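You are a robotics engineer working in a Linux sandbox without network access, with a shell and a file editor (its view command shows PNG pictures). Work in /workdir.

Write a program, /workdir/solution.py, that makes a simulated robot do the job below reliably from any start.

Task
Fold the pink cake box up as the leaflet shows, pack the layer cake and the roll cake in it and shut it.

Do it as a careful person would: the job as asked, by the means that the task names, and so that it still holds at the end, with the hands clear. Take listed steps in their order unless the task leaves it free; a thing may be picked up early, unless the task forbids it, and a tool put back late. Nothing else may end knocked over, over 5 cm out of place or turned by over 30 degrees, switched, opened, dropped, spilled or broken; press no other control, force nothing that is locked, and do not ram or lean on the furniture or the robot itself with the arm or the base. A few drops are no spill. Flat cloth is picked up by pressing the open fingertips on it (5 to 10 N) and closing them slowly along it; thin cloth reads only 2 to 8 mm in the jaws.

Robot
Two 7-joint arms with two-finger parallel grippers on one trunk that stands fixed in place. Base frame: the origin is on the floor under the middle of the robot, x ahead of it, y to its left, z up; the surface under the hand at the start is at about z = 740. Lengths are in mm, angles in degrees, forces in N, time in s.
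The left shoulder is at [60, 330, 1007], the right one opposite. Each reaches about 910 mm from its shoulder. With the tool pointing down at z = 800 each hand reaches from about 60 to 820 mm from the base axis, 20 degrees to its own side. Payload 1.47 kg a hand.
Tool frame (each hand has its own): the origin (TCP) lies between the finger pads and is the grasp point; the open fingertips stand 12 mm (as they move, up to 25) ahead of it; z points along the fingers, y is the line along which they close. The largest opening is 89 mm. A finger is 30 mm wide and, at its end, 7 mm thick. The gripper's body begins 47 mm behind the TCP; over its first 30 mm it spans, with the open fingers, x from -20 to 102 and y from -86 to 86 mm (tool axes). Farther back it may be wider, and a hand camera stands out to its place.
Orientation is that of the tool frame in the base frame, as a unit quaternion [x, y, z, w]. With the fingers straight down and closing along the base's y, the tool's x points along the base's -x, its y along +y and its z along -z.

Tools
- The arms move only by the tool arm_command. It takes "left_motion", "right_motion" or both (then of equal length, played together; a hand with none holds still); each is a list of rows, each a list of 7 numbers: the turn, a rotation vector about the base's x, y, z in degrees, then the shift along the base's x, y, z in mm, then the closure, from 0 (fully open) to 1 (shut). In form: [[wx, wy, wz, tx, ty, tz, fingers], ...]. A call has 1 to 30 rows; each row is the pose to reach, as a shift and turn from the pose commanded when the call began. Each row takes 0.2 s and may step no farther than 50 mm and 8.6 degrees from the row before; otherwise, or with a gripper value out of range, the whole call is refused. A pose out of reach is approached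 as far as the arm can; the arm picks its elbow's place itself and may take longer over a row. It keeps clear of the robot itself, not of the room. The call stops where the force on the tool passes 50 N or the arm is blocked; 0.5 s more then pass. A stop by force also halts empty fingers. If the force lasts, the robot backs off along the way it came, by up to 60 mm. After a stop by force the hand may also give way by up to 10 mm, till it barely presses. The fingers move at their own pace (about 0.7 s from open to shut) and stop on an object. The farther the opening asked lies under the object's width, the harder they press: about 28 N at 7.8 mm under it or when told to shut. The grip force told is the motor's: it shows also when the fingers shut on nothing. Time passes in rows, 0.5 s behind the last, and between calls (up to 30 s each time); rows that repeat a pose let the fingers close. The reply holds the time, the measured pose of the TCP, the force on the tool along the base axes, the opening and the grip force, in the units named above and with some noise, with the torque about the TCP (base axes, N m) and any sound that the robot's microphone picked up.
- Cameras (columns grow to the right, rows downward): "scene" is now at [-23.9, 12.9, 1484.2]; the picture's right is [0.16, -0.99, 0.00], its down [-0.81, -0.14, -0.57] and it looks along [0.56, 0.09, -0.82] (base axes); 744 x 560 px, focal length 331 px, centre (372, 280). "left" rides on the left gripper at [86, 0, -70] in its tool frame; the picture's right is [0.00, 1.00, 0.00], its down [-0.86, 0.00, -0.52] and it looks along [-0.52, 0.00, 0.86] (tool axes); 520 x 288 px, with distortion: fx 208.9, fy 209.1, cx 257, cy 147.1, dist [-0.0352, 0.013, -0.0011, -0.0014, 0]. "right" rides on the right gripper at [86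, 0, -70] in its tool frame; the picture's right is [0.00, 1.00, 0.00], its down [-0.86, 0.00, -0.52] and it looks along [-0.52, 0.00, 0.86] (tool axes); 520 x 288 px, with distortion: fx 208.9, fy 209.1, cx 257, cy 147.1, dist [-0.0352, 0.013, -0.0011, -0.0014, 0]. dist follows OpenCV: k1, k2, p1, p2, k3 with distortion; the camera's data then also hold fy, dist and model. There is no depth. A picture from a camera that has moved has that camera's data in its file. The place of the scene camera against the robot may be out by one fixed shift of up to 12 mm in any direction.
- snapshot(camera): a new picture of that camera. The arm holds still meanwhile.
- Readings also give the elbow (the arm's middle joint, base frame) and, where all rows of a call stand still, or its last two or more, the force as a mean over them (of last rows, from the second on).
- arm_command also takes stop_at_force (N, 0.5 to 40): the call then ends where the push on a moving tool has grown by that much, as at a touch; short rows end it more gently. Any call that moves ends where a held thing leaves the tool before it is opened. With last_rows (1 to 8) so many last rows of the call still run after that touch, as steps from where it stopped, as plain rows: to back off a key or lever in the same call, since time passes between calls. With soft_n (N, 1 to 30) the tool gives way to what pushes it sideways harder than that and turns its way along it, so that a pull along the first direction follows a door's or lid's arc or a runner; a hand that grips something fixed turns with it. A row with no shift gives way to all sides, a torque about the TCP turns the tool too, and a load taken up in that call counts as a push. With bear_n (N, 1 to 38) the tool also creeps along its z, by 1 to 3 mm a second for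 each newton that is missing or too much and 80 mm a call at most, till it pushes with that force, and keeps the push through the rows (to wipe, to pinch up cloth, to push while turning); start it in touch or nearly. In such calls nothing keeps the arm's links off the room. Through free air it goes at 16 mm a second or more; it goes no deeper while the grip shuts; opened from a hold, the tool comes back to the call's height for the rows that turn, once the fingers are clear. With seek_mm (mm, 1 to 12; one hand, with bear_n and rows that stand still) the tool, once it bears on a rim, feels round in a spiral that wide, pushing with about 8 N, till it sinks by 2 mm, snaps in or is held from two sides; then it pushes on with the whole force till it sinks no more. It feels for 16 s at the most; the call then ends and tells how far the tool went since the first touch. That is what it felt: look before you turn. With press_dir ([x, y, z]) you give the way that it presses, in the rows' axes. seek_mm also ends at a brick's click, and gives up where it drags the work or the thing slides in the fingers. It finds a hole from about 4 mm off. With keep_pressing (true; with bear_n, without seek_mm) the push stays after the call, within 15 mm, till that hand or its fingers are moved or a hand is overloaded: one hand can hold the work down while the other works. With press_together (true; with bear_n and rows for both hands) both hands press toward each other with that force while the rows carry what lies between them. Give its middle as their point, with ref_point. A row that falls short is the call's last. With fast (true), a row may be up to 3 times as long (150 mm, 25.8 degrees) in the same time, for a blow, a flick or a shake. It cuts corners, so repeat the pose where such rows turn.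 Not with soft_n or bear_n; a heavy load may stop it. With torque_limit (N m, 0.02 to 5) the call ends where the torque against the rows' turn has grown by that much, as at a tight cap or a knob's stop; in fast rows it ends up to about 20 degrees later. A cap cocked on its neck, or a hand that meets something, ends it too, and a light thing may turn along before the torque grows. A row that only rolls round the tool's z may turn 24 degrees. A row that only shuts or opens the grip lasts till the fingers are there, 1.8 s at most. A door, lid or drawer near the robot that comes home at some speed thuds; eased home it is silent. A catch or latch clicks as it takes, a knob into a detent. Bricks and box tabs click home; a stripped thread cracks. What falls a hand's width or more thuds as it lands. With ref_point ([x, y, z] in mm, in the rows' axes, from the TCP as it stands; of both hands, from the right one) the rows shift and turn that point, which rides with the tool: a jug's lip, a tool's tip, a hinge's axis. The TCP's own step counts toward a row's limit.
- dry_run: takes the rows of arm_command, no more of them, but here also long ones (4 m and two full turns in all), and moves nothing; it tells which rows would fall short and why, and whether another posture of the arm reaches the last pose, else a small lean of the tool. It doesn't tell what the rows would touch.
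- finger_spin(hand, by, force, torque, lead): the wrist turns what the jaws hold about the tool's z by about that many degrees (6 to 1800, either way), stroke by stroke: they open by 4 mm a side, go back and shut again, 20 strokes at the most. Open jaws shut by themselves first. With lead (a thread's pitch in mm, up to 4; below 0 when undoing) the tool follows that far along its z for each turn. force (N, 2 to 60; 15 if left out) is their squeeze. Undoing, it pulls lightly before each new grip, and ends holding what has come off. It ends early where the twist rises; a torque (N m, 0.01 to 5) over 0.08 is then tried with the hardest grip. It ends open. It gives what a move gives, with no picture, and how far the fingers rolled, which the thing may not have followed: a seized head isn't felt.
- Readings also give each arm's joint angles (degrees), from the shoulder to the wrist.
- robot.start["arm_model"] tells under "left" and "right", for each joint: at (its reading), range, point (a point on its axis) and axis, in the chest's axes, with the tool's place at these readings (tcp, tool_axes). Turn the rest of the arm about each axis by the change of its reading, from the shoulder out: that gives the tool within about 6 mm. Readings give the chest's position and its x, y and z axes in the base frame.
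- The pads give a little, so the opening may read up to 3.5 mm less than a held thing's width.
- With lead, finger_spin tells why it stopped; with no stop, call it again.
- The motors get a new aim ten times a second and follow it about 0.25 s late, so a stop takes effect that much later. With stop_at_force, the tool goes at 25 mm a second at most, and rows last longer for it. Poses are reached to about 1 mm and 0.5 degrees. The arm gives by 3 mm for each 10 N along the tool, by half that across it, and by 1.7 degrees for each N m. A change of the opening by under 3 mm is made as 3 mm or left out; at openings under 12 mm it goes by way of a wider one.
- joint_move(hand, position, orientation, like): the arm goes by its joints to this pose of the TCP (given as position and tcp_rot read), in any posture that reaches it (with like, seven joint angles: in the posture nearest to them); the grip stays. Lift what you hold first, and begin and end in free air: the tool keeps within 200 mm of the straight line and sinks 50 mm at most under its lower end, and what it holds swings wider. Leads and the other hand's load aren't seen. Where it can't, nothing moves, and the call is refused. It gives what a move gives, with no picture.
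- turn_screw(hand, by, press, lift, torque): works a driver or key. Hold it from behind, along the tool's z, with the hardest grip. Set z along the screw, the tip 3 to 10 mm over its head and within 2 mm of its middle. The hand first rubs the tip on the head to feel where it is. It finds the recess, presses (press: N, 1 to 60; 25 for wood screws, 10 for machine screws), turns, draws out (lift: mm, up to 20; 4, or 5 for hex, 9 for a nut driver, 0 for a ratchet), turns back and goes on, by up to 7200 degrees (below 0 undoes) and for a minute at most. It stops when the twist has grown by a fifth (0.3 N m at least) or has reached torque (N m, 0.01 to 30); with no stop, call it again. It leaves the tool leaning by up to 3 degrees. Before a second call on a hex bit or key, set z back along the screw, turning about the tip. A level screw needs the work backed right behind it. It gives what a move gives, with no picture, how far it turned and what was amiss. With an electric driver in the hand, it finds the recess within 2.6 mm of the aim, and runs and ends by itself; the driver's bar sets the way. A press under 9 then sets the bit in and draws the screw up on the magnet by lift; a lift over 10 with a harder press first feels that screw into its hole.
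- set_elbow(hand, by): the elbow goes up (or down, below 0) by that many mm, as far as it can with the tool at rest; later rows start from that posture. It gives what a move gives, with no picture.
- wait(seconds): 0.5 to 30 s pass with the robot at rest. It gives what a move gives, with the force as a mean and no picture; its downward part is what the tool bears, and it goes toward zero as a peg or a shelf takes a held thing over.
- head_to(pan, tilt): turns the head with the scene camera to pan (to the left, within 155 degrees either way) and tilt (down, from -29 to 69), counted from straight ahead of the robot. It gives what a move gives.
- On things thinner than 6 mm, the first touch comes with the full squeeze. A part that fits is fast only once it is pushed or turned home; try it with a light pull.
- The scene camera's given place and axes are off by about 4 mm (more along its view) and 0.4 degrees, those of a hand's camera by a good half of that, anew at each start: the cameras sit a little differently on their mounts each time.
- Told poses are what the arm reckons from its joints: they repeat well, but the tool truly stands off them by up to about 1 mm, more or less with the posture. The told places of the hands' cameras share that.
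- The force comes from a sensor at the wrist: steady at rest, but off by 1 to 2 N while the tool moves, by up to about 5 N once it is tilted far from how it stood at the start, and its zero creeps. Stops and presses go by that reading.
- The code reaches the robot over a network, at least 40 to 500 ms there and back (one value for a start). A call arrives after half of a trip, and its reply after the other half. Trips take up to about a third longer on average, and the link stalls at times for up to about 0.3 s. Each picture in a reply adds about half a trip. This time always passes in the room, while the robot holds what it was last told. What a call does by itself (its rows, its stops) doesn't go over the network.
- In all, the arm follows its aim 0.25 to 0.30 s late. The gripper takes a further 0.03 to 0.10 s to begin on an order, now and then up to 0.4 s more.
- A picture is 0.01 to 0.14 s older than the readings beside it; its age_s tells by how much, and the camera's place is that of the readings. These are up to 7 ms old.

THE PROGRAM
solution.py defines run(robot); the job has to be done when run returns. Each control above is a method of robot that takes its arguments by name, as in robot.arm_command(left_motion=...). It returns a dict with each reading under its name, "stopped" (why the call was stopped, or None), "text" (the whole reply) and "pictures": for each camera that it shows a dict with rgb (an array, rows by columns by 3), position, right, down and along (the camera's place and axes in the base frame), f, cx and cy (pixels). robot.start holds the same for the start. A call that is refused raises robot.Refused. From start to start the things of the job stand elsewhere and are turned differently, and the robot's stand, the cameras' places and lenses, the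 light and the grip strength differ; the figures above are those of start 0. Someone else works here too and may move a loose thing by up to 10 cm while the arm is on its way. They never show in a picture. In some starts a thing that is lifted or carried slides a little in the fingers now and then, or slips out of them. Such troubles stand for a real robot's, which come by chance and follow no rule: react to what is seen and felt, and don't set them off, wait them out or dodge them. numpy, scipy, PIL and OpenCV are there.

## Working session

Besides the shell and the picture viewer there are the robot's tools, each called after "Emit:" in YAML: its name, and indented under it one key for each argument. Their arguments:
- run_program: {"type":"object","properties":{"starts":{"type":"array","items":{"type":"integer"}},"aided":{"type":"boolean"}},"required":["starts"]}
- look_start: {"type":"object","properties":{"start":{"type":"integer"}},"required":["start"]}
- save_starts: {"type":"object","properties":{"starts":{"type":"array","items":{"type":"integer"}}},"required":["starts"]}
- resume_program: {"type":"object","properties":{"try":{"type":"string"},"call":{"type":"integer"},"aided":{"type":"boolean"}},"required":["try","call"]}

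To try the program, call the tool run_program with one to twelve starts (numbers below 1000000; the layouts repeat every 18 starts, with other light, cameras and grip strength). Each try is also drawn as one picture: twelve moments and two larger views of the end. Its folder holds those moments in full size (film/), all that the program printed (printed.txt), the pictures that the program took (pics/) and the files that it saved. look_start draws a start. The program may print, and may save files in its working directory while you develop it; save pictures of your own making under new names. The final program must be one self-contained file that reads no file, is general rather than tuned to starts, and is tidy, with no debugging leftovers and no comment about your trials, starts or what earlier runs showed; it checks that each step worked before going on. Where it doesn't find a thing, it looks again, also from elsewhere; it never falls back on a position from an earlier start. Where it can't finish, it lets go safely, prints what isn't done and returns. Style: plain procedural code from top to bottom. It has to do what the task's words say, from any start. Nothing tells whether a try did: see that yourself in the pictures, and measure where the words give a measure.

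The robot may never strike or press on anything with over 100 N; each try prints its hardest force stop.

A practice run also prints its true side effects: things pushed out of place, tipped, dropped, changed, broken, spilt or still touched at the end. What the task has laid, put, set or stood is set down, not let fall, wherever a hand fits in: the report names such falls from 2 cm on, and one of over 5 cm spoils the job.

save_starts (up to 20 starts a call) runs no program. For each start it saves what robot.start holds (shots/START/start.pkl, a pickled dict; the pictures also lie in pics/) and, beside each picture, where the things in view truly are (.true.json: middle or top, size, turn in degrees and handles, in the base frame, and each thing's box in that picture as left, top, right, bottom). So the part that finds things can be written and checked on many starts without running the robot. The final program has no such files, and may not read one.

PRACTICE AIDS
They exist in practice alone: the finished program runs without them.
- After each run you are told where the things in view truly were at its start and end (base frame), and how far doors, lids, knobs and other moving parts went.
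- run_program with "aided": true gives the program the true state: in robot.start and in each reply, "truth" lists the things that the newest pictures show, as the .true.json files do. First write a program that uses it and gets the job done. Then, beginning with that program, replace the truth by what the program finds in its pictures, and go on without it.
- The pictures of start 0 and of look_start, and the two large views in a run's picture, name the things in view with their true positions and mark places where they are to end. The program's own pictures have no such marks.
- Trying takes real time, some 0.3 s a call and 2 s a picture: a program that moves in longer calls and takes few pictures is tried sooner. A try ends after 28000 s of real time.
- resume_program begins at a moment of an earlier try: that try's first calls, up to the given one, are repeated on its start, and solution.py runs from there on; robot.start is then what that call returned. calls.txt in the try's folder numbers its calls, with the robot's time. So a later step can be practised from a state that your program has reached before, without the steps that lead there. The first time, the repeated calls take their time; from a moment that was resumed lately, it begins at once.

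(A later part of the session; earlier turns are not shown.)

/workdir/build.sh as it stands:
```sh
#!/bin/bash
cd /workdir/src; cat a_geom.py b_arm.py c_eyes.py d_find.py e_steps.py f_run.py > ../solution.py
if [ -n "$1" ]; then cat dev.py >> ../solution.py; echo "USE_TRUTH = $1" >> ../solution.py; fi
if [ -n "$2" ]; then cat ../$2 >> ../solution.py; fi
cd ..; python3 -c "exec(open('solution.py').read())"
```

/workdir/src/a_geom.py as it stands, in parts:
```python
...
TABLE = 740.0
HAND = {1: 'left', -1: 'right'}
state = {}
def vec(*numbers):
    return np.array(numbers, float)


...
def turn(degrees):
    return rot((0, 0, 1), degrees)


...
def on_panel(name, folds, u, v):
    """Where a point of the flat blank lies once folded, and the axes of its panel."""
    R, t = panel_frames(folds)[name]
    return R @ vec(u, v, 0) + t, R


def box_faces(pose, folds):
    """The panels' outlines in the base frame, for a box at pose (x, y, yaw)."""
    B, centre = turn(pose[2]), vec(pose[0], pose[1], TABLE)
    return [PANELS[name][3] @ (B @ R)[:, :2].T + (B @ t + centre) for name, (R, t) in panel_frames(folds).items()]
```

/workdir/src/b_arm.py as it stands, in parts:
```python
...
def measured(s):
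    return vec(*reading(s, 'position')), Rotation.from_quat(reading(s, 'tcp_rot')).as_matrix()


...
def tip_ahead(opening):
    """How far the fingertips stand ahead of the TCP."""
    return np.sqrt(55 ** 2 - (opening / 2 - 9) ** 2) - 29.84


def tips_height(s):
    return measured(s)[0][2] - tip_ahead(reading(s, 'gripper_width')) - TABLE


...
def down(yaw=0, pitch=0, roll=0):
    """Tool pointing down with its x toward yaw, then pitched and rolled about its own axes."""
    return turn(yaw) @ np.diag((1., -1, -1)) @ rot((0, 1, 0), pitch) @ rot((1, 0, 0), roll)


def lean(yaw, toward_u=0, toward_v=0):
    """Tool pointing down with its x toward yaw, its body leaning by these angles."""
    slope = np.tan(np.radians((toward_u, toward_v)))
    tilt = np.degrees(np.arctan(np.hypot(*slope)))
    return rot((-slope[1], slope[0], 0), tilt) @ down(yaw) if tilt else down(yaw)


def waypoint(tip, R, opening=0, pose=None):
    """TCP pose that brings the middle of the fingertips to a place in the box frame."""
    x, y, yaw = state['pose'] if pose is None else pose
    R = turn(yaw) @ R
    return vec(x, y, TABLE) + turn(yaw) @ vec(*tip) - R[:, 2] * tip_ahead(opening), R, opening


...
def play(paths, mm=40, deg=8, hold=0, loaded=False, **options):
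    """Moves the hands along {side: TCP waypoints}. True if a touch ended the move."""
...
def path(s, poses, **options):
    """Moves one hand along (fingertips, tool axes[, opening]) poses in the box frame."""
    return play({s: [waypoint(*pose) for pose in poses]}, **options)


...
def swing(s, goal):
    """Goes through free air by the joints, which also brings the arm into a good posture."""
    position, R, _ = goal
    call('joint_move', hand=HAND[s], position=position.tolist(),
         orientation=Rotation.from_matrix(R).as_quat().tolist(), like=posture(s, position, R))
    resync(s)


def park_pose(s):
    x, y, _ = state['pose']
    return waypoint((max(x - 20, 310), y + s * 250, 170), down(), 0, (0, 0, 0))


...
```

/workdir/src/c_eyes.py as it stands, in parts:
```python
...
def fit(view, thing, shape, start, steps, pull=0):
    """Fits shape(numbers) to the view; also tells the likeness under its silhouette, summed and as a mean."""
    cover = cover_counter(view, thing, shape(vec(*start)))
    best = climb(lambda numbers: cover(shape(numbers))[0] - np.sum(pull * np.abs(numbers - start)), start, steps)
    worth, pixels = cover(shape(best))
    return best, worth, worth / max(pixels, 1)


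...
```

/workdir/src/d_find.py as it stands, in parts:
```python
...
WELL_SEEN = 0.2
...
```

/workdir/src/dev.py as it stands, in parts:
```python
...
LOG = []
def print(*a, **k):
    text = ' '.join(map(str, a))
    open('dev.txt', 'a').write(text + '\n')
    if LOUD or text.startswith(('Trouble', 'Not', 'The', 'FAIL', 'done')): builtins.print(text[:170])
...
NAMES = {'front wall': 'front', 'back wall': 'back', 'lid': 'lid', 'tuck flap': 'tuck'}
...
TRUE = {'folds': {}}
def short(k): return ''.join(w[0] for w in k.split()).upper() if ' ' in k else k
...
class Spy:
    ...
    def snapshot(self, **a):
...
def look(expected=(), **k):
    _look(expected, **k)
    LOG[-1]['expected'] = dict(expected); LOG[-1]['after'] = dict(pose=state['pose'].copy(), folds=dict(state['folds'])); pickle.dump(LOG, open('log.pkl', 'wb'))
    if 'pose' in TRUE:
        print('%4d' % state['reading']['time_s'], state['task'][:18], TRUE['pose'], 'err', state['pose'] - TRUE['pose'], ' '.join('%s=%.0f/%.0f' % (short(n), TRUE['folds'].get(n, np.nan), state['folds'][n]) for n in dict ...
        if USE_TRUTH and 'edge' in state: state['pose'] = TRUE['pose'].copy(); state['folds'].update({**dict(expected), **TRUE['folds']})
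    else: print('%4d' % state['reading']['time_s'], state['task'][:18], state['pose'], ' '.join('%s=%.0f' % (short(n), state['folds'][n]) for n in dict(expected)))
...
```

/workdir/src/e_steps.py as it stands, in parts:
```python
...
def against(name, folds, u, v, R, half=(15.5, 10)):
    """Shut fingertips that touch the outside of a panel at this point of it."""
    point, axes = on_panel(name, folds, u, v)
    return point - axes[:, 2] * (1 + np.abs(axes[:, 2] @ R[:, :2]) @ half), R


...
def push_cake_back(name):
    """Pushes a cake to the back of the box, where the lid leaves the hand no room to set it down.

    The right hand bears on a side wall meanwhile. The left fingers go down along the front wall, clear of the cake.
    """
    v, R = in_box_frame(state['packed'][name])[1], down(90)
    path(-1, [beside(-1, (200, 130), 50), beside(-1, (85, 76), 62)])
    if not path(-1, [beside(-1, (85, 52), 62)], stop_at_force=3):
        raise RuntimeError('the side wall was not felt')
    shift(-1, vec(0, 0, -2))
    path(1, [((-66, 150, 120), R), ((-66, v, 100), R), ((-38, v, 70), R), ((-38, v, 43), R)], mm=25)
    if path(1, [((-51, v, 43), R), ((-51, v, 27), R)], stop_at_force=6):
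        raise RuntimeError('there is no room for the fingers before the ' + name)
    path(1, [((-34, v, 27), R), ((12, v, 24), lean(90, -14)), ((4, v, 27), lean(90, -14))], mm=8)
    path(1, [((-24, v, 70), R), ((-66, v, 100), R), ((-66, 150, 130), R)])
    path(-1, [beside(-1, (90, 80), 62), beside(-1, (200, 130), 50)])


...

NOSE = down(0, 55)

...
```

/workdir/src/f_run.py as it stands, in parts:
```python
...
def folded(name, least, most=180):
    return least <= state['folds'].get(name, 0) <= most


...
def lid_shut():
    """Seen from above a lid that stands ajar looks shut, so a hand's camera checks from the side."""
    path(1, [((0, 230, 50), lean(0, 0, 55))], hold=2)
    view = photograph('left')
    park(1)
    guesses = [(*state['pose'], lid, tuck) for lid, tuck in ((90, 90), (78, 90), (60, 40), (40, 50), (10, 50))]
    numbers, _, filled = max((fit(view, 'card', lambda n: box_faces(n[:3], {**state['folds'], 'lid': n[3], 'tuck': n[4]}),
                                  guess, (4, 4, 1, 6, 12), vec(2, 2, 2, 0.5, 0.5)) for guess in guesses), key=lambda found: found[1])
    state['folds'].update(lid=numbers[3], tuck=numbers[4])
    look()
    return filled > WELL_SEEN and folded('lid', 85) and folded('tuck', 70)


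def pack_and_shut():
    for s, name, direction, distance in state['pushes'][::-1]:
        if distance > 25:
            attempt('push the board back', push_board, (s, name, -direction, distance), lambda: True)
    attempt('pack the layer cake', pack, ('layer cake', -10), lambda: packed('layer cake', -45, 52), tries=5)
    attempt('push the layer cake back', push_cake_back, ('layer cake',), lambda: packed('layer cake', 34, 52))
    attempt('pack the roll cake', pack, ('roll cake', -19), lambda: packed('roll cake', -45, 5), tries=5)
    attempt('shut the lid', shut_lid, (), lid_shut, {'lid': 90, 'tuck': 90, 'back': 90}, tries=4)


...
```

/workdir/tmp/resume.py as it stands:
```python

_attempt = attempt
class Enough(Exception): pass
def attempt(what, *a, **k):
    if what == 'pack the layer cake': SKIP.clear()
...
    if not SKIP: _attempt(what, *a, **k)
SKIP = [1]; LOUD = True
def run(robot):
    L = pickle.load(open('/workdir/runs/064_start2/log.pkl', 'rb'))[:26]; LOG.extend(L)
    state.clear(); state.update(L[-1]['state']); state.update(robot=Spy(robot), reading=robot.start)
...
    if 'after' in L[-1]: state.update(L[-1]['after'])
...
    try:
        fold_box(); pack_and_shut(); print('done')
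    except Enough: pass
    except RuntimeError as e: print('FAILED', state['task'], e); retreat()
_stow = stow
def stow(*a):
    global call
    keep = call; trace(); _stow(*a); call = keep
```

```bash
cd /workdir && sed -i 's/path(1, \[((0, 230, 50), lean(0, 0, 55))\], hold=2)/path(1, [((-22, 230, 50), lean(0, 0, 55))], hold=2)/' src/f_run.py && cat > x2.py <<'EOF'
def watched(f, cams=('scene', 'left')):
    def g(*a):
        global call
        keep = call
        def call(control, **k):
            r = keep(control, **k); out = '%5.1f' % r['time_s']; T = {}
            for c in cams:
                t = state['robot'].robot.snapshot(camera=c).get('truth') or []; t = t.get('things', t) if isinstance(t, dict) else t
                T.update({x['name'].replace('pink cake box ', ''): x for x in t})
            for s, h in HAND.items():
                if h + '_motion' in k:
                    p, R = measured(s); tip = (p + R[:, 2] * tip_ahead(r[h + '_gripper_width']) - (*state['pose'][:2], TABLE)) @ turn(state['pose'][2])
                    out += ' %s%s F%s' % (h[0], tip.round().astype(int).tolist(), np.round(r[h + '_force']).astype(int).tolist())
            out += ' ' + ' '.join('%s=%.0f' % (short(NAMES[n]), T[n]['now']) for n in T if NAMES.get(n) in ('lid', 'tuck', 'front', 'back', 'left wing', 'right wing'))
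            if 'pink cake box' in T: out += ' box%s %.0f' % (T['pink cake box']['centre'][:2], T['pink cake box']['yaw'] + 90)
            if 'layer cake' in T and 'push' in state['task']: out += ' cake%s' % T['layer cake']['centre'][:2]
            print(out); return r
        try: f(*a)
        finally: call = keep
    return g
push_cake_back = watched(push_cake_back, ('scene',)); shut_lid = watched(shut_lid)
_ls = lid_shut
def lid_shut():
    ok = _ls(); print('   side view: lid %.1f tuck %.1f' % (state['folds']['lid'], state['folds']['tuck']), ok, TRUE['folds'].get('lid'), LOG[-2]['true']['folds'].get('lid'), LOG[-2]['true']['folds'].get('tuck')); return ok
EOF
python3 rs.py 076_start8 'push the layer cake back' '' x2.py
```

```text
call 250 t 708.9 after pack the layer cake
```

Emit:
resume_program:
  try: "076_start8"
  call: 250
  aided: true

```text
start 8: the program crashed; ended at 716 s after 0 calls; force stops 0; side effects: none; picture: runs/077_start8/film.png
truly, at the start (base frame, mm): pink cake box middle [504.0, -22.0, 741.0], turned -111.0 degrees; layer cake middle [657.0, 383.0, 769.0], turned -27.0 degrees; pink cake box inside top [507.0, -23.0, 742.0], turned -111.0 degrees; roll cake middle [612.0, -313.0, 769.0], turned -51.0 degrees; pink cake box left front ear middle [461.0, 124.0, 741.0], turned to -0.0 degrees (shut 90.0, open 0.0); pink cake box front wall middle [417.0, 11.0, 741.0], turned to 0.0 degrees (shut 90.0, open 0.0); pink cake box left outer wall middle [548.0, 95.0, 741.0], turned to 0.0 degrees (shut 90.0, open 0.0); pink cake box left wall top middle [559.0, 124.0, 741.0], turned to 0.0 degrees (shut 90.0, open 0.0); pink cake box left inner wall middle [570.0, 153.0, 741.0], turned to 0.0 degrees (shut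 90.0, open 0.0); pink cake box right front ear middle [375.0, -104.0, 741.0], turned to -0.0 degrees (shut 90.0, open 0.0); pink cake box left back ear middle [632.0, 60.0, 741.0], turned to 0.0 degrees (shut 90.0, open 0.0); pink cake box right outer wall middle [459.0, -139.0, 741.0], turned to 0.0 degrees (shut 90.0, open 0.0); pink cake box back wall middle [590.0, -55.0, 741.0], turned to -0.0 degrees (shut 90.0, open 0.0); pink cake box right wall top middle [448.0, -168.0, 741.0], turned to 0.0 degrees (shut 90.0, open 0.0)
truly, at the end (base frame, mm): pink cake box middle [431.0, 2.0, 741.0], turned -90.0 degrees; layer cake middle [417.0, 3.0, 759.0], turned -90.0 degrees; pink cake box inside top [435.0, 2.0, 742.0], turned -90.0 degrees; roll cake middle [612.0, -313.0, 769.0], turned -51.0 degrees; pink cake box left lid wing middle [476.0, 87.0, 864.0], turned to 98.0 degrees (shut 90.0, open 0.0); pink cake box right lid wing middle [476.0, -83.0, 864.0], turned to 95.8 degrees (shut 90.0, open 0.0); pink cake box left wall top middle [431.0, 96.0, 799.0], turned to 88.4 degrees (shut 90.0, open 0.0); pink cake box right wall top middle [431.0, -91.0, 799.0], turned to 89.5 degrees (shut 90.0, open 0.0); pink cake box left outer wall middle [431.0, 99.0, 770.0], turned to 89.5 degrees (shut 90.0, open 0.0); pink cake box right outer wall middle [431.0, -94.0, 770.0], turned to 89.5 degrees (shut 90.0, open 0.0); pink cake box left front ear middle [396.0, 96.0, 769.0], turned to 89.6 degrees (shut 90.0, open 0.0); pink cake box right front ear middle [396.0, -91.0, 769.0], turned to 89.6 degrees (shut 90.0, open 0.0); pink cake box left inner wall middle [431.0, 93.0, 771.0], turned to 90.9 degrees (shut 90.0, open 0.0); pink cake box right inner wall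 middle [431.0, -88.0, 770.0], turned to 89.8 degrees (shut 90.0, open 0.0); pink cake box left back ear middle [467.0, 96.0, 769.0], turned to 89.6 degrees (shut 90.0, open 0.0); pink cake box right back ear middle [467.0, -91.0, 769.0], turned to 89.6 degrees (shut 90.0, open 0.0)
truly, parts that move: pink cake box left front ear turns from 90 (shut) to 0 (open) degrees: -0 at the start, -14.3 to 171.2 on the way, 89.6 at the end; pink cake box front wall turns from 90 (shut) to 0 (open) degrees: 0 at the start, 0 to 144.8 on the way, 89.7 at the end; pink cake box left outer wall turns from 90 (shut) to 0 (open) degrees: 0 at the start, -1.1 to 90.4 on the way, 89.5 at the end; pink cake box left wall top turns from 90 (shut) to 0 (open) degrees: 0 at the start, -15.9 to 101.5 on the way, 88.4 at the end; pink cake box left inner wall turns from 90 (shut) to 0 (open) degrees: 0 at the start, -11.8 to 107 on the way, 90.9 at the end; pink cake box right front ear turns from 90 (shut) to 0 (open) degrees: -0 at the start, -14.3 to 162.6 on the way, 89.6 at the end; pink cake box left back ear turns from 90 (shut) to 0 (open) degrees: 0 at the start, -1.1 to 163.6 on the way, 89.6 at the end; pink cake box right outer wall turns from 90 (shut) to 0 (open) degrees: 0 at the start, 0 to 90.4 on the way, 89.5 at the end
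Traceback (most recent call last):
  File "solution.py", line 1250, in run
    fold_box(); pack_and_shut(); print('done')
                ~~~~~~~~~~~~~^^
  File "solution.py", line 1115, in pack_and_shut
    attempt('push the layer cake back', push_cake_back, ('layer cake',), lambda: packed('layer cake', 34, 52))
    ~~~~~~~^^^^^^^^^^^^^^^^^^^^^^^^^^^^^^^^^^^^^^^^^^^^^^^^^^^^^^^^^^^^^^^^^^^^^^^^^^^^^^^^^^^^^^^^^^^^^^^^^^^
  File "solution.py", line 1241, in attempt
    if not SKIP: _attempt(what, *a, **k)
                 ~~~~~~~~^^^^^^^^^^^^^^^
  File "solution.py", line 1014, in attempt
    step(*arguments)
    ~~~~^^^^^^^^^^^^
  File "solution.py", line 1270, in g
    try: f(*a)
         ~^^^^
  File "solution.py", line 946, in push_cake_back
    v, R = in_box_frame(state['packed'][name])[1], down(90)
                        ~~~~~~~~~~~~~~~^^^^^^
KeyError: 'layer cake'
```

```bash
cd /workdir && sed -i "s/^    try:\$/    if 'push the layer' in {first!r}: packed('layer cake', 0, 0)\n    try:/" rs.py && python3 rs.py 076_start8 'push the layer cake back' '' x2.py && tail -50 solution.py | head -22
```

```text
call 250 t 708.9 after pack the layer cake
def step(s, pose, names=None, **k):
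    path(s, [pose], **k); p, R = measured(s)
    print(np.round(pose[0][1:]), 'o%.0f/%.1f' % (pose[2] if len(pose) > 2 else 0, reading(s, 'gripper_width')), 'e', (p - state[s][0])[1:], 'F', np.round(reading(s, 'force')), angles(names))

def say(w, s=1, names=None):
    print('      ', w, 'w %.1f' % reading(s, 'gripper_width'), np.round(reading(s, 'force')), angles(names or [HAND[s] + k for k in (' top', ' inner', ' back ear', ' front ear', ' outer')] + ['front']))
USE_TRUTH = False

_attempt = attempt
class Enough(Exception): pass
def attempt(what, *a, **k):
    if what == 'push the layer cake back': SKIP.clear()
    if what == '': raise Enough
    if not SKIP: _attempt(what, *a, **k)
SKIP = [1]; LOUD = True
def run(robot):
    L = pickle.load(open('/workdir/runs/076_start8/log.pkl', 'rb'))[:33]; LOG.extend(L)
    state.clear(); state.update(L[-1]['state']); state.update(robot=Spy(robot), reading=robot.start)
    state.setdefault('woods', {}); state.setdefault('packed', {})
    if 'after' in L[-1]: state.update(L[-1]['after'])
    else: state['pose'] = L[-1]['true']['pose']; state['folds'].update(L[-1].get('expected', {}))
    if 'push the layer' in 'push the layer cake back': packed('layer cake', 0, 0)
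```

Emit:
resume_program:
  try: "076_start8"
  call: 250
  aided: true

```text
start 8: the program ran to its end; ended at 804 s after 65 calls; force stops 0; side effects: none; picture: runs/078_start8/film.png
truly, at the start (base frame, mm): pink cake box middle [504.0, -22.0, 741.0], turned -111.0 degrees; layer cake middle [657.0, 383.0, 769.0], turned -27.0 degrees; pink cake box inside top [507.0, -23.0, 742.0], turned -111.0 degrees; roll cake middle [612.0, -313.0, 769.0], turned -51.0 degrees; pink cake box left front ear middle [461.0, 124.0, 741.0], turned to -0.0 degrees (shut 90.0, open 0.0); pink cake box front wall middle [417.0, 11.0, 741.0], turned to 0.0 degrees (shut 90.0, open 0.0); pink cake box left outer wall middle [548.0, 95.0, 741.0], turned to 0.0 degrees (shut 90.0, open 0.0); pink cake box left wall top middle [559.0, 124.0, 741.0], turned to 0.0 degrees (shut 90.0, open 0.0); pink cake box left inner wall middle [570.0, 153.0, 741.0], turned to 0.0 degrees (shut 90.0, open 0.0); pink cake box right front ear middle [375.0, -104.0, 741.0], turned to -0.0 degrees (shut 90.0, open 0.0); pink cake box left back ear middle [632.0, 60.0, 741.0], turned to 0.0 degrees (shut 90.0, open 0.0); pink cake box right outer wall middle [459.0, -139.0, 741.0], turned to 0.0 degrees (shut 90.0, open 0.0); pink cake box back wall middle [590.0, -55.0, 741.0], turned to -0.0 degrees (shut 90.0, open 0.0); pink cake box right wall top middle [448.0, -168.0, 741.0], turned to 0.0 degrees (shut 90.0, open 0.0)
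truly, at the end (base frame, mm): pink cake box middle [431.0, 3.0, 741.0], turned -90.0 degrees; layer cake middle [417.0, 3.0, 759.0], turned -90.0 degrees; pink cake box inside top [435.0, 3.0, 742.0], turned -90.0 degrees; roll cake middle [612.0, -313.0, 769.0], turned -51.0 degrees; pink cake box left lid wing middle [475.0, 87.0, 864.0], turned to 98.0 degrees (shut 90.0, open 0.0); red work board middle [612.0, -313.0, 746.0], turned -51.0 degrees; pink cake box left wall top middle [431.0, 96.0, 799.0], turned to 88.5 degrees (shut 90.0, open 0.0); pink cake box right lid wing middle [475.0, -83.0, 864.0], turned to 95.8 degrees (shut 90.0, open 0.0); pink cake box right wall top middle [431.0, -91.0, 799.0], turned to 90.0 degrees (shut 90.0, open 0.0); pink cake box right front ear middle [396.0, -91.0, 768.0], turned to 89.6 degrees (shut 90.0, open 0.0); pink cake box left outer wall middle [431.0, 99.0, 770.0], turned to 89.5 degrees (shut 90.0, open 0.0); pink cake box left inner wall middle [431.0, 94.0, 771.0], turned to 90.8 degrees (shut 90.0, open 0.0); pink cake box right outer wall middle [431.0, -93.0, 770.0], turned to 89.5 degrees (shut 90.0, open 0.0); black work board middle [657.0, 383.0, 746.0], turned -27.0 degrees; pink cake box right inner wall middle [431.0, -88.0, 770.0], turned to 89.5 degrees (shut 90.0, open 0.0)
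truly, parts that move: pink cake box left front ear turns from 90 (shut) to 0 (open) degrees: -0 at the start, -0 to 89.6 on the way, 89.6 at the end; pink cake box front wall turns from 90 (shut) to 0 (open) degrees: 0 at the start, 0 to 90.6 on the way, 90.1 at the end; pink cake box left outer wall turns from 90 (shut) to 0 (open) degrees: 0 at the start, 0 to 89.5 on the way, 89.5 at the end; pink cake box left wall top turns from 90 (shut) to 0 (open) degrees: 0 at the start, 0 to 88.5 on the way, 88.5 at the end; pink cake box left inner wall turns from 90 (shut) to 0 (open) degrees: 0 at the start, 0 to 90.9 on the way, 90.8 at the end; pink cake box right front ear turns from 90 (shut) to 0 (open) degrees: -0 at the start, -0 to 90 on the way, 89.6 at the end; pink cake box left back ear turns from 90 (shut) to 0 (open) degrees: 0 at the start, 0 to 0 on the way, 0 at the end; pink cake box right outer wall turns from 90 (shut) to 0 (open) degrees: 0 at the start, 0 to 90.4 on the way, 89.5 at the end
      scene layer [417.   3. 742. -90.] err [-3.5  0.   0.   1.9]
719.4 r[-32, -85, 74] F[0, 0, 0] RW=96 front=90 lid=-1 back=89 tuck=47 LW=98 box[431.0, 2.0] 0 cake[417.0, 3.0]
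721.1 r[-32, -85, 64] F[0, 0, 2] RW=96 front=90 back=89 lid=-1 tuck=47 LW=98 box[431.0, 3.0] 0 cake[417.0, 3.0]
722.3 r[-32, -85, 64] F[-1, 0, 6] RW=96 front=90 back=89 lid=-1 tuck=47 LW=98 box[431.0, 3.0] 0 cake[417.0, 3.0]
727.9 l[-38, 1, 43] F[0, 0, 0] front=90 RW=96 back=89 lid=-1 box[431.0, 3.0] 0 cake[417.0, 3.0]
729.9 l[-52, 0, 41] F[0, 0, 0] front=91 RW=96 back=90 lid=-1 box[431.0, 3.0] 0 cake[417.0, 3.0]
Trouble while trying to push the layer cake back: there is no room for the fingers before the layer cake
 743 push the layer cak [431.   3.   0.] err [-3.4 -2.2  0.2] 
      scene layer [417.   3. 742. -90.] err [-5.1  0.   0.   1.6]
747.6 r[-32, -84, 75] F[0, 0, 0] RW=96 front=91 lid=-1 back=90 tuck=47 box[431.0, 3.0] 0 cake[417.0, 3.0]
749.3 r[-32, -85, 65] F[0, 0, 1] RW=96 front=91 back=90 lid=-1 tuck=47 box[431.0, 3.0] 0 cake[417.0, 3.0]
750.5 r[-32, -85, 64] F[0, 0, 4] RW=96 front=91 back=90 lid=-1 tuck=47 box[431.0, 3.0] 0 cake[417.0, 3.0]
756.0 l[-38, 3, 43] F[0, 0, 0] front=90 RW=96 back=90 lid=-1 box[431.0, 3.0] 0 cake[417.0, 3.0]
758.0 l[-51, 2, 41] F[0, -1, 1] front=90 RW=96 back=90 lid=-1 box[431.0, 3.0] 0 cake[417.0, 3.0]
Trouble while trying to push the layer cake back: there is no room for the fingers before the layer cake
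 771 push the layer cak [431.   3.   0.] err [-3.6 -2.1  0.3] 
      scene layer [417.   3. 742. -90.] err [-4.6 -0.1  0.   1.8]
775.3 r[-32, -85, 75] F[0, 0, 0] RW=96 front=90 lid=-1 back=90 tuck=47 box[431.0, 3.0] 0 cake[417.0, 3.0]
777.1 r[-32, -85, 64] F[0, 0, 2] RW=96 front=90 back=90 lid=-1 tuck=47 box[431.0, 3.0] 0 cake[417.0, 3.0]
778.2 r[-32, -85, 64] F[0, 0, 4] RW=96 front=90 back=90 lid=-1 tuck=47 box[431.0, 3.0] 0 cake[417.0, 3.0]
783.8 l[-38, 2, 43] F[0, 0, 0] front=90 RW=96 back=90 lid=-1 box[431.0, 3.0] 0 cake[417.0, 3.0]
785.8 l[-51, 2, 41] F[0, 0, 0] front=90 RW=96 back=90 lid=-1 box[431.0, 3.0] 0 cake[417.0, 3.0]
Trouble while trying to push the layer cake back: there is no room for the fingers before the layer cake
 799 push the layer cak [431.   3.   0.] err [-3.4 -2.1  0.4] 
      scene layer [417.   3. 742. -90.] err [-5.1 -0.3  0.   0.6]
FAILED push the layer cake back it did not work in 3 tries
```

```bash
cd /workdir && python3 - <<'EOF'
p='src/e_steps.py'; t=open(p).read()
t=t.replace("""    path(1, [((-66, 150, 120), R), ((-66, v, 100), R), ((-38, v, 70), R), ((-38, v, 43), R)], mm=25)
    if path(1, [((-51, v, 43), R), ((-51, v, 27), R)], stop_at_force=6):
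        raise RuntimeError('there is no room for the fingers before the ' + name)
""","""    path(1, [((-66, 150, 120), R), ((-66, v, 100), R), ((-42, v, 70), R), ((-42, v, 52), R)], mm=25)
    if all(path(1, [((u, v, 47), R), ((u, v, 27), R)], stop_at_force=4) for u in range(-50, -37, 3)):
        raise RuntimeError('there is no room for the fingers before the ' + name)
""").replace("The left fingers go down along the front wall, clear of the cake.","The left fingers feel their way down past the front wall.")
open(p,'w').write(t)
EOF
python3 rs.py 076_start8 'push the layer cake back' '' x2.py
```

```text
call 250 t 708.9 after pack the layer cake
```

Emit:
resume_program:
  try: "076_start8"
  call: 250
  aided: true

```text
start 8: the program ran to its end; ended at 992 s after 187 calls; force stops 0; side effects: none; picture: runs/079_start8/film.png
truly, at the start (base frame, mm): pink cake box middle [504.0, -22.0, 741.0], turned -111.0 degrees; layer cake middle [657.0, 383.0, 769.0], turned -27.0 degrees; pink cake box inside top [507.0, -23.0, 742.0], turned -111.0 degrees; roll cake middle [612.0, -313.0, 769.0], turned -51.0 degrees; pink cake box left front ear middle [461.0, 124.0, 741.0], turned to -0.0 degrees (shut 90.0, open 0.0); pink cake box front wall middle [417.0, 11.0, 741.0], turned to 0.0 degrees (shut 90.0, open 0.0); pink cake box left outer wall middle [548.0, 95.0, 741.0], turned to 0.0 degrees (shut 90.0, open 0.0); pink cake box left wall top middle [559.0, 124.0, 741.0], turned to 0.0 degrees (shut 90.0, open 0.0); pink cake box left inner wall middle [570.0, 153.0, 741.0], turned to 0.0 degrees (shut 90.0, open 0.0); pink cake box right front ear middle [375.0, -104.0, 741.0], turned to -0.0 degrees (shut 90.0, open 0.0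); pink cake box left back ear middle [632.0, 60.0, 741.0], turned to 0.0 degrees (shut 90.0, open 0.0); pink cake box right outer wall middle [459.0, -139.0, 741.0], turned to 0.0 degrees (shut 90.0, open 0.0); pink cake box back wall middle [590.0, -55.0, 741.0], turned to -0.0 degrees (shut 90.0, open 0.0); pink cake box right wall top middle [448.0, -168.0, 741.0], turned to 0.0 degrees (shut 90.0, open 0.0)
truly, at the end (base frame, mm): pink cake box middle [403.0, 5.0, 741.0], turned -92.0 degrees; roll cake middle [379.0, 3.0, 759.0], turned -91.0 degrees; pink cake box left lid wing middle [405.0, 89.0, 826.0], turned to 97.8 degrees (shut 90.0, open 0.0); pink cake box left wall top middle [406.0, 98.0, 799.0], turned to 88.5 degrees (shut 90.0, open 0.0); pink cake box right wall top middle [400.0, -89.0, 799.0], turned to 89.6 degrees (shut 90.0, open 0.0); red work board middle [612.0, -313.0, 746.0], turned -51.0 degrees; pink cake box left outer wall middle [406.0, 101.0, 770.0], turned to 89.5 degrees (shut 90.0, open 0.0); pink cake box left inner wall middle [406.0, 95.0, 771.0], turned to 90.8 degrees (shut 90.0, open 0.0); pink cake box right outer wall middle [400.0, -91.0, 770.0], turned to 89.5 degrees (shut 90.0, open 0.0); pink cake box right inner wall middle [400.0, -86.0, 770.0], turned to 89.7 degrees (shut 90.0, open 0.0); black work board middle [657.0, 383.0, 746.0], turned -27.0 degrees
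truly, parts that move: pink cake box left front ear turns from 90 (shut) to 0 (open) degrees: -0 at the start, -0 to 89.6 on the way, 89.6 at the end; pink cake box front wall turns from 90 (shut) to 0 (open) degrees: 0 at the start, 0 to 90.6 on the way, 90.4 at the end; pink cake box left outer wall turns from 90 (shut) to 0 (open) degrees: 0 at the start, 0 to 89.5 on the way, 89.5 at the end; pink cake box left wall top turns from 90 (shut) to 0 (open) degrees: 0 at the start, 0 to 88.5 on the way, 88.5 at the end; pink cake box left inner wall turns from 90 (shut) to 0 (open) degrees: 0 at the start, 0 to 90.9 on the way, 90.8 at the end; pink cake box right front ear turns from 90 (shut) to 0 (open) degrees: -0 at the start, -0 to 90 on the way, 89.6 at the end; pink cake box left back ear turns from 90 (shut) to 0 (open) degrees: 0 at the start, 0 to 0 on the way, 0 at the end; pink cake box right outer wall turns from 90 (shut) to 0 (open) degrees: 0 at the start, 0 to 90.4 on the way, 89.5 at the end
False 46.9 46.9 51.0
838.9 tuck=51 front=90 LW=98 lid=47 box[432.0, 3.0] -1
840.9 l[-77, 0, 30] F[0, -1, 0] front=90 tuck=51 lid=47 LW=98 RW=96 back=91 box[432.0, 3.0] -1
847.9 r[41, 0, 82] F[0, 0, 0] lid=59 front=90 tuck=51 back=91 RW=96 LW=98 box[432.0, 3.0] -1
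854.9 l[-58, 0, 82] F[-3, -1, 0] tuck=104 lid=60 front=90 back=90 box[432.0, 3.0] -1
857.1 l[-66, 0, 79] F[0, -1, 0] r[36, 0, 71] F[0, 0, 0] tuck=64 lid=75 front=90 back=91 RW=96 box[432.0, 3.0] -1
859.3 l[-101, 25, 41] F[0, -1, 0] lid=74 tuck=60 front=90 back=91 RW=96
861.9 r[15, 0, 76] F[0, 1, 1] lid=72 tuck=58 front=90
Trouble while trying to shut the lid: the lid does not go down
 875 shut the lid [421.   3.  -1.] err [-2.9 -1.5  0.3] lid=nan/90 tuck=nan/90 back=nan/88
 882 shut the lid [421.   3.  -1.] err [-2.9 -1.5  0.3] 
   side view: lid 50.6 tuck 114.8 False 46.9 46.9 57.5
888.6 tuck=58 front=90 LW=98 lid=47 box[421.0, 3.0] -1
890.6 l[-77, 0, 30] F[0, -1, 0] front=90 tuck=58 lid=47 LW=98 RW=96 box[421.0, 3.0] -1
897.6 r[41, 0, 83] F[0, 1, 0] lid=58 front=90 tuck=58 RW=96 box[421.0, 3.0] -1
904.6 l[-58, 0, 83] F[-2, -1, 0] tuck=104 lid=59 front=90 back=90 box[421.0, 3.0] -1
907.0 l[-66, 0, 79] F[0, -1, 0] r[36, 0, 71] F[0, 1, 0] tuck=67 lid=74 front=90 back=91 RW=96 box[421.0, 3.0] -1
909.1 l[-101, 26, 39] F[0, -1, 0] lid=73 tuck=59 front=90 back=91 RW=96
911.7 r[14, 0, 75] F[0, 0, 1] lid=73 tuck=59 front=90
Trouble while trying to shut the lid: the lid does not go down
 925 shut the lid [414.   4.  -2.] err [-1.8 -2.1  0.4] lid=nan/90 tuck=nan/83 back=nan/90
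 932 shut the lid [414.   4.  -2.] err [-2.8 -2.1  0.5] 
   side view: lid 48.9 tuck 121.1 False 46.9 46.9 58.9
938.8 tuck=59 front=90 LW=98 lid=47 box[414.0, 4.0] -2
940.8 l[-77, 0, 30] F[0, -1, 0] front=90 tuck=59 lid=47 LW=98 box[414.0, 4.0] -2
947.8 r[41, 0, 83] F[0, 0, 0] lid=57 front=90 tuck=59 box[414.0, 4.0] -2
954.8 l[-58, 0, 83] F[-2, -2, 0] tuck=106 lid=57 front=90 back=90 box[414.0, 4.0] -2
957.2 l[-67, 0, 80] F[-1, -1, 1] r[36, 0, 73] F[1, 0, 0] tuck=70 lid=73 front=90 back=91 box[414.0, 4.0] -2
959.2 l[-101, 25, 41] F[0, -1, 0] lid=71 tuck=61 front=90 back=91
961.8 r[15, 1, 76] F[0, 1, 0] lid=72 tuck=61 front=90
Trouble while trying to shut the lid: the lid does not go down
 975 shut the lid [403.   5.  -2.] err [-1.5 -2.   0.5] lid=nan/90 tuck=nan/82 back=nan/90
 982 shut the lid [403.   5.  -2.] err [-2.2 -2.4  0.4] 
   side view: lid 49.1 tuck 122.2 False 46.9 46.9 60.4
FAILED shut the lid it did not work in 4 tries
```

```bash
cd /workdir && python3 - <<'EOF'
p='src/e_steps.py'; t=open(p).read()
a=t.index("NOSE = down(0, 55)")
t=t[:a]+'''NOSE = lean(-90, -55)


def on_lid(angle, reach):
    """Upright fingers on the lid's outside, at this reach from its hinge."""
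    point, axes = on_panel('lid', {'back': 90, 'lid': angle}, 121.5 + reach, 0)
    return point - axes[:, 2] + (15.5, 0, 0), down()


def tuck_in():
    """The right hand lowers the lid; the left stops the box from sliding, then steers the tuck flap in.

    Close to the hinge the right hand bears hard enough to hold the box against the flap's spring.
    """
    def on_tuck(angle):
        reach = np.interp(angle, (30, 100), (42, 51))
        return against('tuck', {'back': 90, 'lid': 60, 'tuck': angle}, 245.7 + reach, 0, NOSE, (15.5, 7))
    path(1, [((-100, 0, 40), NOSE), ((-76, 0, 32), NOSE)])
    # After a nudge the front wall stands exactly at the fingertips.
    path(1, [((-63, 0, 32), NOSE)], mm=3)
    state['pose'] = state['pose'] + 5 * turn(state['pose'][2])[:, 0]
    path(-1, [((105, -170, 165), down()), ((105, 0, 160), down())]
         + [on_lid(t, np.interp(t, (10, 55), (95, 45))) for t in range(-10, 61, 5)])
    path(1, [((-130, 0, 60), NOSE), ((-140, 0, 160), NOSE)] + [on_tuck(t) for t in range(2, 113, 5)])
    steps = ((66, 0), (70, 1), (73, 3.5), (76, 7))
    play({-1: [waypoint(*on_lid(lid, 45)) for lid, _ in steps],
          1: [waypoint(on_tuck(112)[0] - (back, 0, 0), NOSE) for _, back in steps]}, mm=2)
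    path(1, [((-100, 0, 80), NOSE), ((-100, 25, 46), NOSE)])


def shut_lid():
    """Presses the lid home, and the front wall upright again where the tuck flap has pushed it out."""
    swing(1, waypoint((-130, 60, 110), NOSE))
    if folded('lid', 70):
        path(-1, [((34, 0, 110), down())])
    else:
        tuck_in()
    path(-1, [on_lid(78, 55), on_lid(82, 70), on_lid(90, 75), ((4, 0, 50), down())], stop_at_force=12)
    if tips_height(-1) > 63:
        raise RuntimeError('the lid does not go down')
    path(-1, [((-6, 0, 57.5), down())], mm=5)
    call('wait', seconds=15)
    path(-1, [((10, 0, 85), down()), ((95, 0, 85), down()), ((95, 0, 35), down()), ((80, 0, 35), down())], mm=25)
    path(1, [((-100, 25, 46), NOSE), ((-78, 25, 44), NOSE)])
    path(1, [((-68, 25, 44), NOSE)], mm=4, hold=10)
    path(1, [((-100, 25, 46), NOSE), ((-120, 60, 170), NOSE)])
    swing(1, park_pose(1))
    path(-1, [((95, 0, 35), down()), ((95, 0, 130), down())])
'''
open(p,'w').write(t)
p='src/f_run.py'; t=open(p).read()
a=t.index("    guesses = [(*state['pose'], lid, tuck)"); b=t.index("def pack_and_shut")
t=t[:a]+'''
    def folds(lid):
        return {**state['folds'], 'lid': lid, 'tuck': np.interp(lid, (62, 72), (55, 90))}
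    fits = [fit(view, 'card', lambda numbers: box_faces(numbers[:3], folds(numbers[3])), (*state['pose'], lid),
                (4, 4, 1, 6), vec(2, 2, 2, 0.5)) for lid in (90, 75, 50, 20)]
    numbers, _, filled = max(fits, key=lambda found: found[1])
    state['folds'] = folds(numbers[3])
    look()
    return filled > WELL_SEEN and folded('lid', 85)


'''+t[b:]
open(p,'w').write(t)
EOF
python3 rs.py 076_start8 'push the layer cake back' '' x2.py; head -24 runs/079_start8/dev.txt | cut -c1-170
```

```text
call 250 t 708.9 after pack the layer cake
      scene layer [417.   3. 742. -90.] err [-3.5  0.   0.   1.9]
719.4 r[-32, -85, 75] F[0, 0, 0] RW=96 front=90 lid=-1 back=89 tuck=47 LW=98 box[431.0, 2.0] 0 cake[417.0, 3.0]
721.1 r[-32, -85, 64] F[0, 0, 2] RW=96 front=90 back=89 lid=-1 tuck=47 LW=98 box[431.0, 3.0] 0 cake[417.0, 3.0]
722.3 r[-32, -85, 63] F[-1, 0, 6] RW=96 front=90 back=89 lid=-1 tuck=47 LW=98 box[431.0, 3.0] 0 cake[417.0, 3.0]
727.7 l[-43, 1, 52] F[0, 0, 0] front=90 RW=96 back=89 lid=-1 box[431.0, 3.0] 0 cake[417.0, 3.0]
729.7 l[-52, 0, 41] F[0, -1, 1] front=91 RW=96 back=90 lid=-1 box[431.0, 3.0] 0 cake[417.0, 3.0]
731.9 l[-46, 1, 28] F[0, 0, 2] front=91 RW=96 back=90 lid=-1 box[431.0, 3.0] 0 cake[417.0, 3.0]
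734.8 l[5, 0, 27] F[0, -1, 0] front=90 back=90 RW=96 lid=-1 box[433.0, 3.0] -1 cake[468.0, 3.0]
737.4 l[-66, 151, 130] F[0, -1, 0] RW=96 front=90 LW=98 back=90 lid=-1 box[433.0, 3.0] -1 cake[468.0, 3.0]
739.3 r[-32, -200, 132] F[0, 0, 0] LW=98 RW=96 front=90 tuck=47 box[433.0, 3.0] -1 cake[468.0, 3.0]
 742 push the layer cak [433.   3.  -1.] err [-4.6 -2.6  0.9] 
      scene layer [468.   3. 742. -90.] err [-1.1 -2.   0.   1.1]
      scene roll  [ 612. -313.  752.  -51.] err [ 1.  -0.5  0.  -0.8]
      right roll  [ 612. -313.  752.  -51.] err [-3.9  2.   5.2 -0.2]
      right roll  [ 612. -313.  752.  -51.] err [-3.8  2.4  5.3 -0.2]
      grip 2.4 at 37.1/36.0 tips 25.4 (shut 19)
      right roll  [ 369. -220.  782.  -90.] err [-1.6  0.7  0.6  0.7]
 785 pack the roll cake [433.   3.  -1.] err [-4.6 -2.6  0.9] 
      scene roll  [410.   0. 741. -90.] err [ 4.9 -1.6  1.   5.8]
789.5 front=90 RW=96 LW=98 tuck=47 lid=-1 back=90 box[433.0, 3.0] -1
791.5 l[-77, 0, 30] F[0, -1, 0] front=90 back=90 lid=-1 RW=96 LW=98 tuck=47 box[433.0, 3.0] -1
797.5 r[41, 0, 83] F[1, 0, 2] lid=58 front=90 tuck=46 back=91 box[433.0, 3.0] -1
804.6 l[-58, 1, 82] F[-3, -1, 1] tuck=104 lid=58 front=90 back=91 box[433.0, 3.0] -1
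807.5 l[-66, 0, 79] F[0, -1, 0] r[36, 0, 71] F[0, 0, 0] tuck=66 lid=74 front=90 back=91 box[433.0, 3.0] -1
```

Emit:
resume_program:
  try: "076_start8"
  call: 250
  aided: true

```text
start 8: the program ran to its end; ended at 1086 s after 261 calls; force stops 1, the hardest at 50 N; side effects: none; picture: runs/080_start8/film.png
truly, at the start (base frame, mm): pink cake box middle [504.0, -22.0, 741.0], turned -111.0 degrees; layer cake middle [657.0, 383.0, 769.0], turned -27.0 degrees; pink cake box inside top [507.0, -23.0, 742.0], turned -111.0 degrees; roll cake middle [612.0, -313.0, 769.0], turned -51.0 degrees; pink cake box left front ear middle [461.0, 124.0, 741.0], turned to -0.0 degrees (shut 90.0, open 0.0); pink cake box front wall middle [417.0, 11.0, 741.0], turned to 0.0 degrees (shut 90.0, open 0.0); pink cake box left outer wall middle [548.0, 95.0, 741.0], turned to 0.0 degrees (shut 90.0, open 0.0); pink cake box left wall top middle [559.0, 124.0, 741.0], turned to 0.0 degrees (shut 90.0, open 0.0); pink cake box left inner wall middle [570.0, 153.0, 741.0], turned to 0.0 degrees (shut 90.0, open 0.0); pink cake box right front ear middle [375.0, -104.0, 741.0], turned to -0.0 degrees (shut 90.0, open 0.0); pink cake box left back ear middle [632.0, 60.0, 741.0], turned to 0.0 degrees (shut 90.0, open 0.0); pink cake box right outer wall middle [459.0, -139.0, 741.0], turned to 0.0 degrees (shut 90.0, open 0.0); pink cake box back wall middle [590.0, -55.0, 741.0], turned to -0.0 degrees (shut 90.0, open 0.0); pink cake box right wall top middle [448.0, -168.0, 741.0], turned to 0.0 degrees (shut 90.0, open 0.0)
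truly, at the end (base frame, mm): pink cake box middle [465.0, -1.0, 741.0], turned -94.0 degrees; roll cake middle [446.0, -2.0, 759.0], turned -92.0 degrees; red work board middle [612.0, -313.0, 746.0], turned -51.0 degrees; pink cake box right wall top middle [458.0, -95.0, 799.0], turned to 89.7 degrees (shut 90.0, open 0.0); pink cake box left lid wing middle [467.0, 84.0, 817.0], turned to 97.7 degrees (shut 90.0, open 0.0); pink cake box left wall top middle [472.0, 92.0, 799.0], turned to 88.6 degrees (shut 90.0, open 0.0); black work board middle [657.0, 383.0, 746.0], turned -27.0 degrees; pink cake box right outer wall middle [458.0, -97.0, 770.0], turned to 89.5 degrees (shut 90.0, open 0.0); pink cake box left outer wall middle [472.0, 95.0, 770.0], turned to 89.5 degrees (shut 90.0, open 0.0)
truly, parts that move: pink cake box left front ear turns from 90 (shut) to 0 (open) degrees: -0 at the start, -0 to 89.6 on the way, 89.6 at the end; pink cake box front wall turns from 90 (shut) to 0 (open) degrees: 0 at the start, 0 to 91.3 on the way, 90.7 at the end; pink cake box left outer wall turns from 90 (shut) to 0 (open) degrees: 0 at the start, 0 to 89.6 on the way, 89.5 at the end; pink cake box left wall top turns from 90 (shut) to 0 (open) degrees: 0 at the start, 0 to 88.6 on the way, 88.6 at the end; pink cake box left inner wall turns from 90 (shut) to 0 (open) degrees: 0 at the start, 0 to 90.9 on the way, 90.7 at the end; pink cake box right front ear turns from 90 (shut) to 0 (open) degrees: -0 at the start, -0 to 90 on the way, 89.6 at the end; pink cake box left back ear turns from 90 (shut) to 0 (open) degrees: 0 at the start, 0 to 0 on the way, 0 at the end; pink cake box right outer wall turns from 90 (shut) to 0 (open) degrees: 0 at the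 start, 0 to 90.4 on the way, 89.5 at the end
48 back=91 front=91 RW=96 box[480.0, -1.0] -2
959.6 r[5, 1, 61] F[0, -1, 2] lid=88 tuck=38 front=91 box[480.0, -1.0] -2
961.4 r[-3, 1, 61] F[4, 0, 5] lid=88 tuck=38 front=91
977.6 lid=88 tuck=38 front=91
980.7 r[80, -1, 34] F[2, 0, -1] front=91 lid=56 tuck=38 back=91 LW=98 box[462.0, 1.0] -4
982.3 l[-77, 25, 45] F[0, -1, 0] back=91 front=91 tuck=38 lid=56 LW=98 box[462.0, 1.0] -4
986.1 l[-68, 26, 44] F[0, -1, 0] back=91 front=91 tuck=41 lid=54 LW=98 box[462.0, 1.0] -4
988.3 l[-120, 61, 168] F[0, -1, 0] back=91 lid=54 tuck=41 LW=98 front=91 box[462.0, 1.0] -4
991.3 lid=54 LW=98 front=91 tuck=41 back=91 box[462.0, 1.0] -4
993.4 r[95, 0, 129] F[0, 0, -1] lid=54 back=91 LW=98 tuck=41 front=91 box[462.0, 1.0] -4
 996 shut the lid [462.   1.  -4.] err [-2.1 -1.8  0.8] lid=54/90 tuck=41/82 back=91/90
1002 shut the lid [462.   1.  -4.] err [-2.9 -2.2  0.1] 
   side view: lid 55.2 tuck 55.0 False 54.2 54.2 40.7
1006.6 tuck=41 front=91 LW=98 lid=54 back=91 box[462.0, 1.0] -4
1008.6 l[-76, 0, 31] F[0, -2, 0] front=91 tuck=41 lid=54 LW=98 back=91 RW=96 box[462.0, 1.0] -4
1010.9 l[-63, 1, 32] F[-2, -1, 0] front=91 tuck=41 lid=54 RW=96 LW=98 back=91 box[463.0, 1.0] -4
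1016.9 r[41, 0, 82] F[0, 0, 0] front=91 lid=57 tuck=41 back=91 RW=96 LW=98 box[463.0, 1.0] -4
1023.9 l[-55, 1, 70] F[-1, -1, 0] tuck=58 lid=77 front=91 back=90 RW=96 LW=98 box[485.0, -1.0] -4
1027.0 l[-62, 1, 71] F[0, -1, 0] r[36, 0, 70] F[1, 0, 0] lid=79 tuck=48 front=91 back=91 RW=96 box[485.0, -1.0] -4
1028.8 l[-99, 25, 46] F[0, -2, 0] lid=79 tuck=48 back=91 front=91 RW=96 box[485.0, -1.0] -4
1032.1 r[5, 0, 61] F[1, 0, 1] lid=88 tuck=37 front=91 box[485.0, -1.0] -4
1033.9 r[-4, 1, 61] F[4, 0, 5] lid=88 tuck=37 front=91
1050.1 lid=88 tuck=37 front=91
1053.3 r[80, 0, 34] F[1, 0, 0] front=91 lid=56 tuck=37 back=91 LW=98 box[465.0, -1.0] -4
1054.9 l[-78, 26, 44] F[0, -1, 0] back=91 front=91 lid=56 tuck=37 LW=98 box[465.0, -1.0] -4
1058.7 l[-68, 25, 43] F[0, -1, 0] back=91 front=91 tuck=37 lid=55 LW=98 box[465.0, -1.0] -4
1060.9 l[-120, 61, 169] F[0, -1, 0] back=91 lid=55 tuck=37 LW=98 front=91 box[465.0, -1.0] -4
1063.9 lid=55 LW=98 front=91 tuck=37 back=91 box[465.0, -1.0] -4
1066.0 r[94, 0, 130] F[1, 0, 0] lid=55 back=91 LW=98 tuck=37 front=91 box[465.0, -1.0] -4
1068 shut the lid [465.  -1.  -4.] err [-3.1 -2.  -0.1] lid=55/90 tuck=37/90 back=91/89
1075 shut the lid [465.  -1.  -4.] err [-3.1 -2.2 -0.1] 
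   side view: lid 57.8 tuck 55.0 False 55.0 55.0 37.3
FAILED shut the lid it did not work in 4 tries
```

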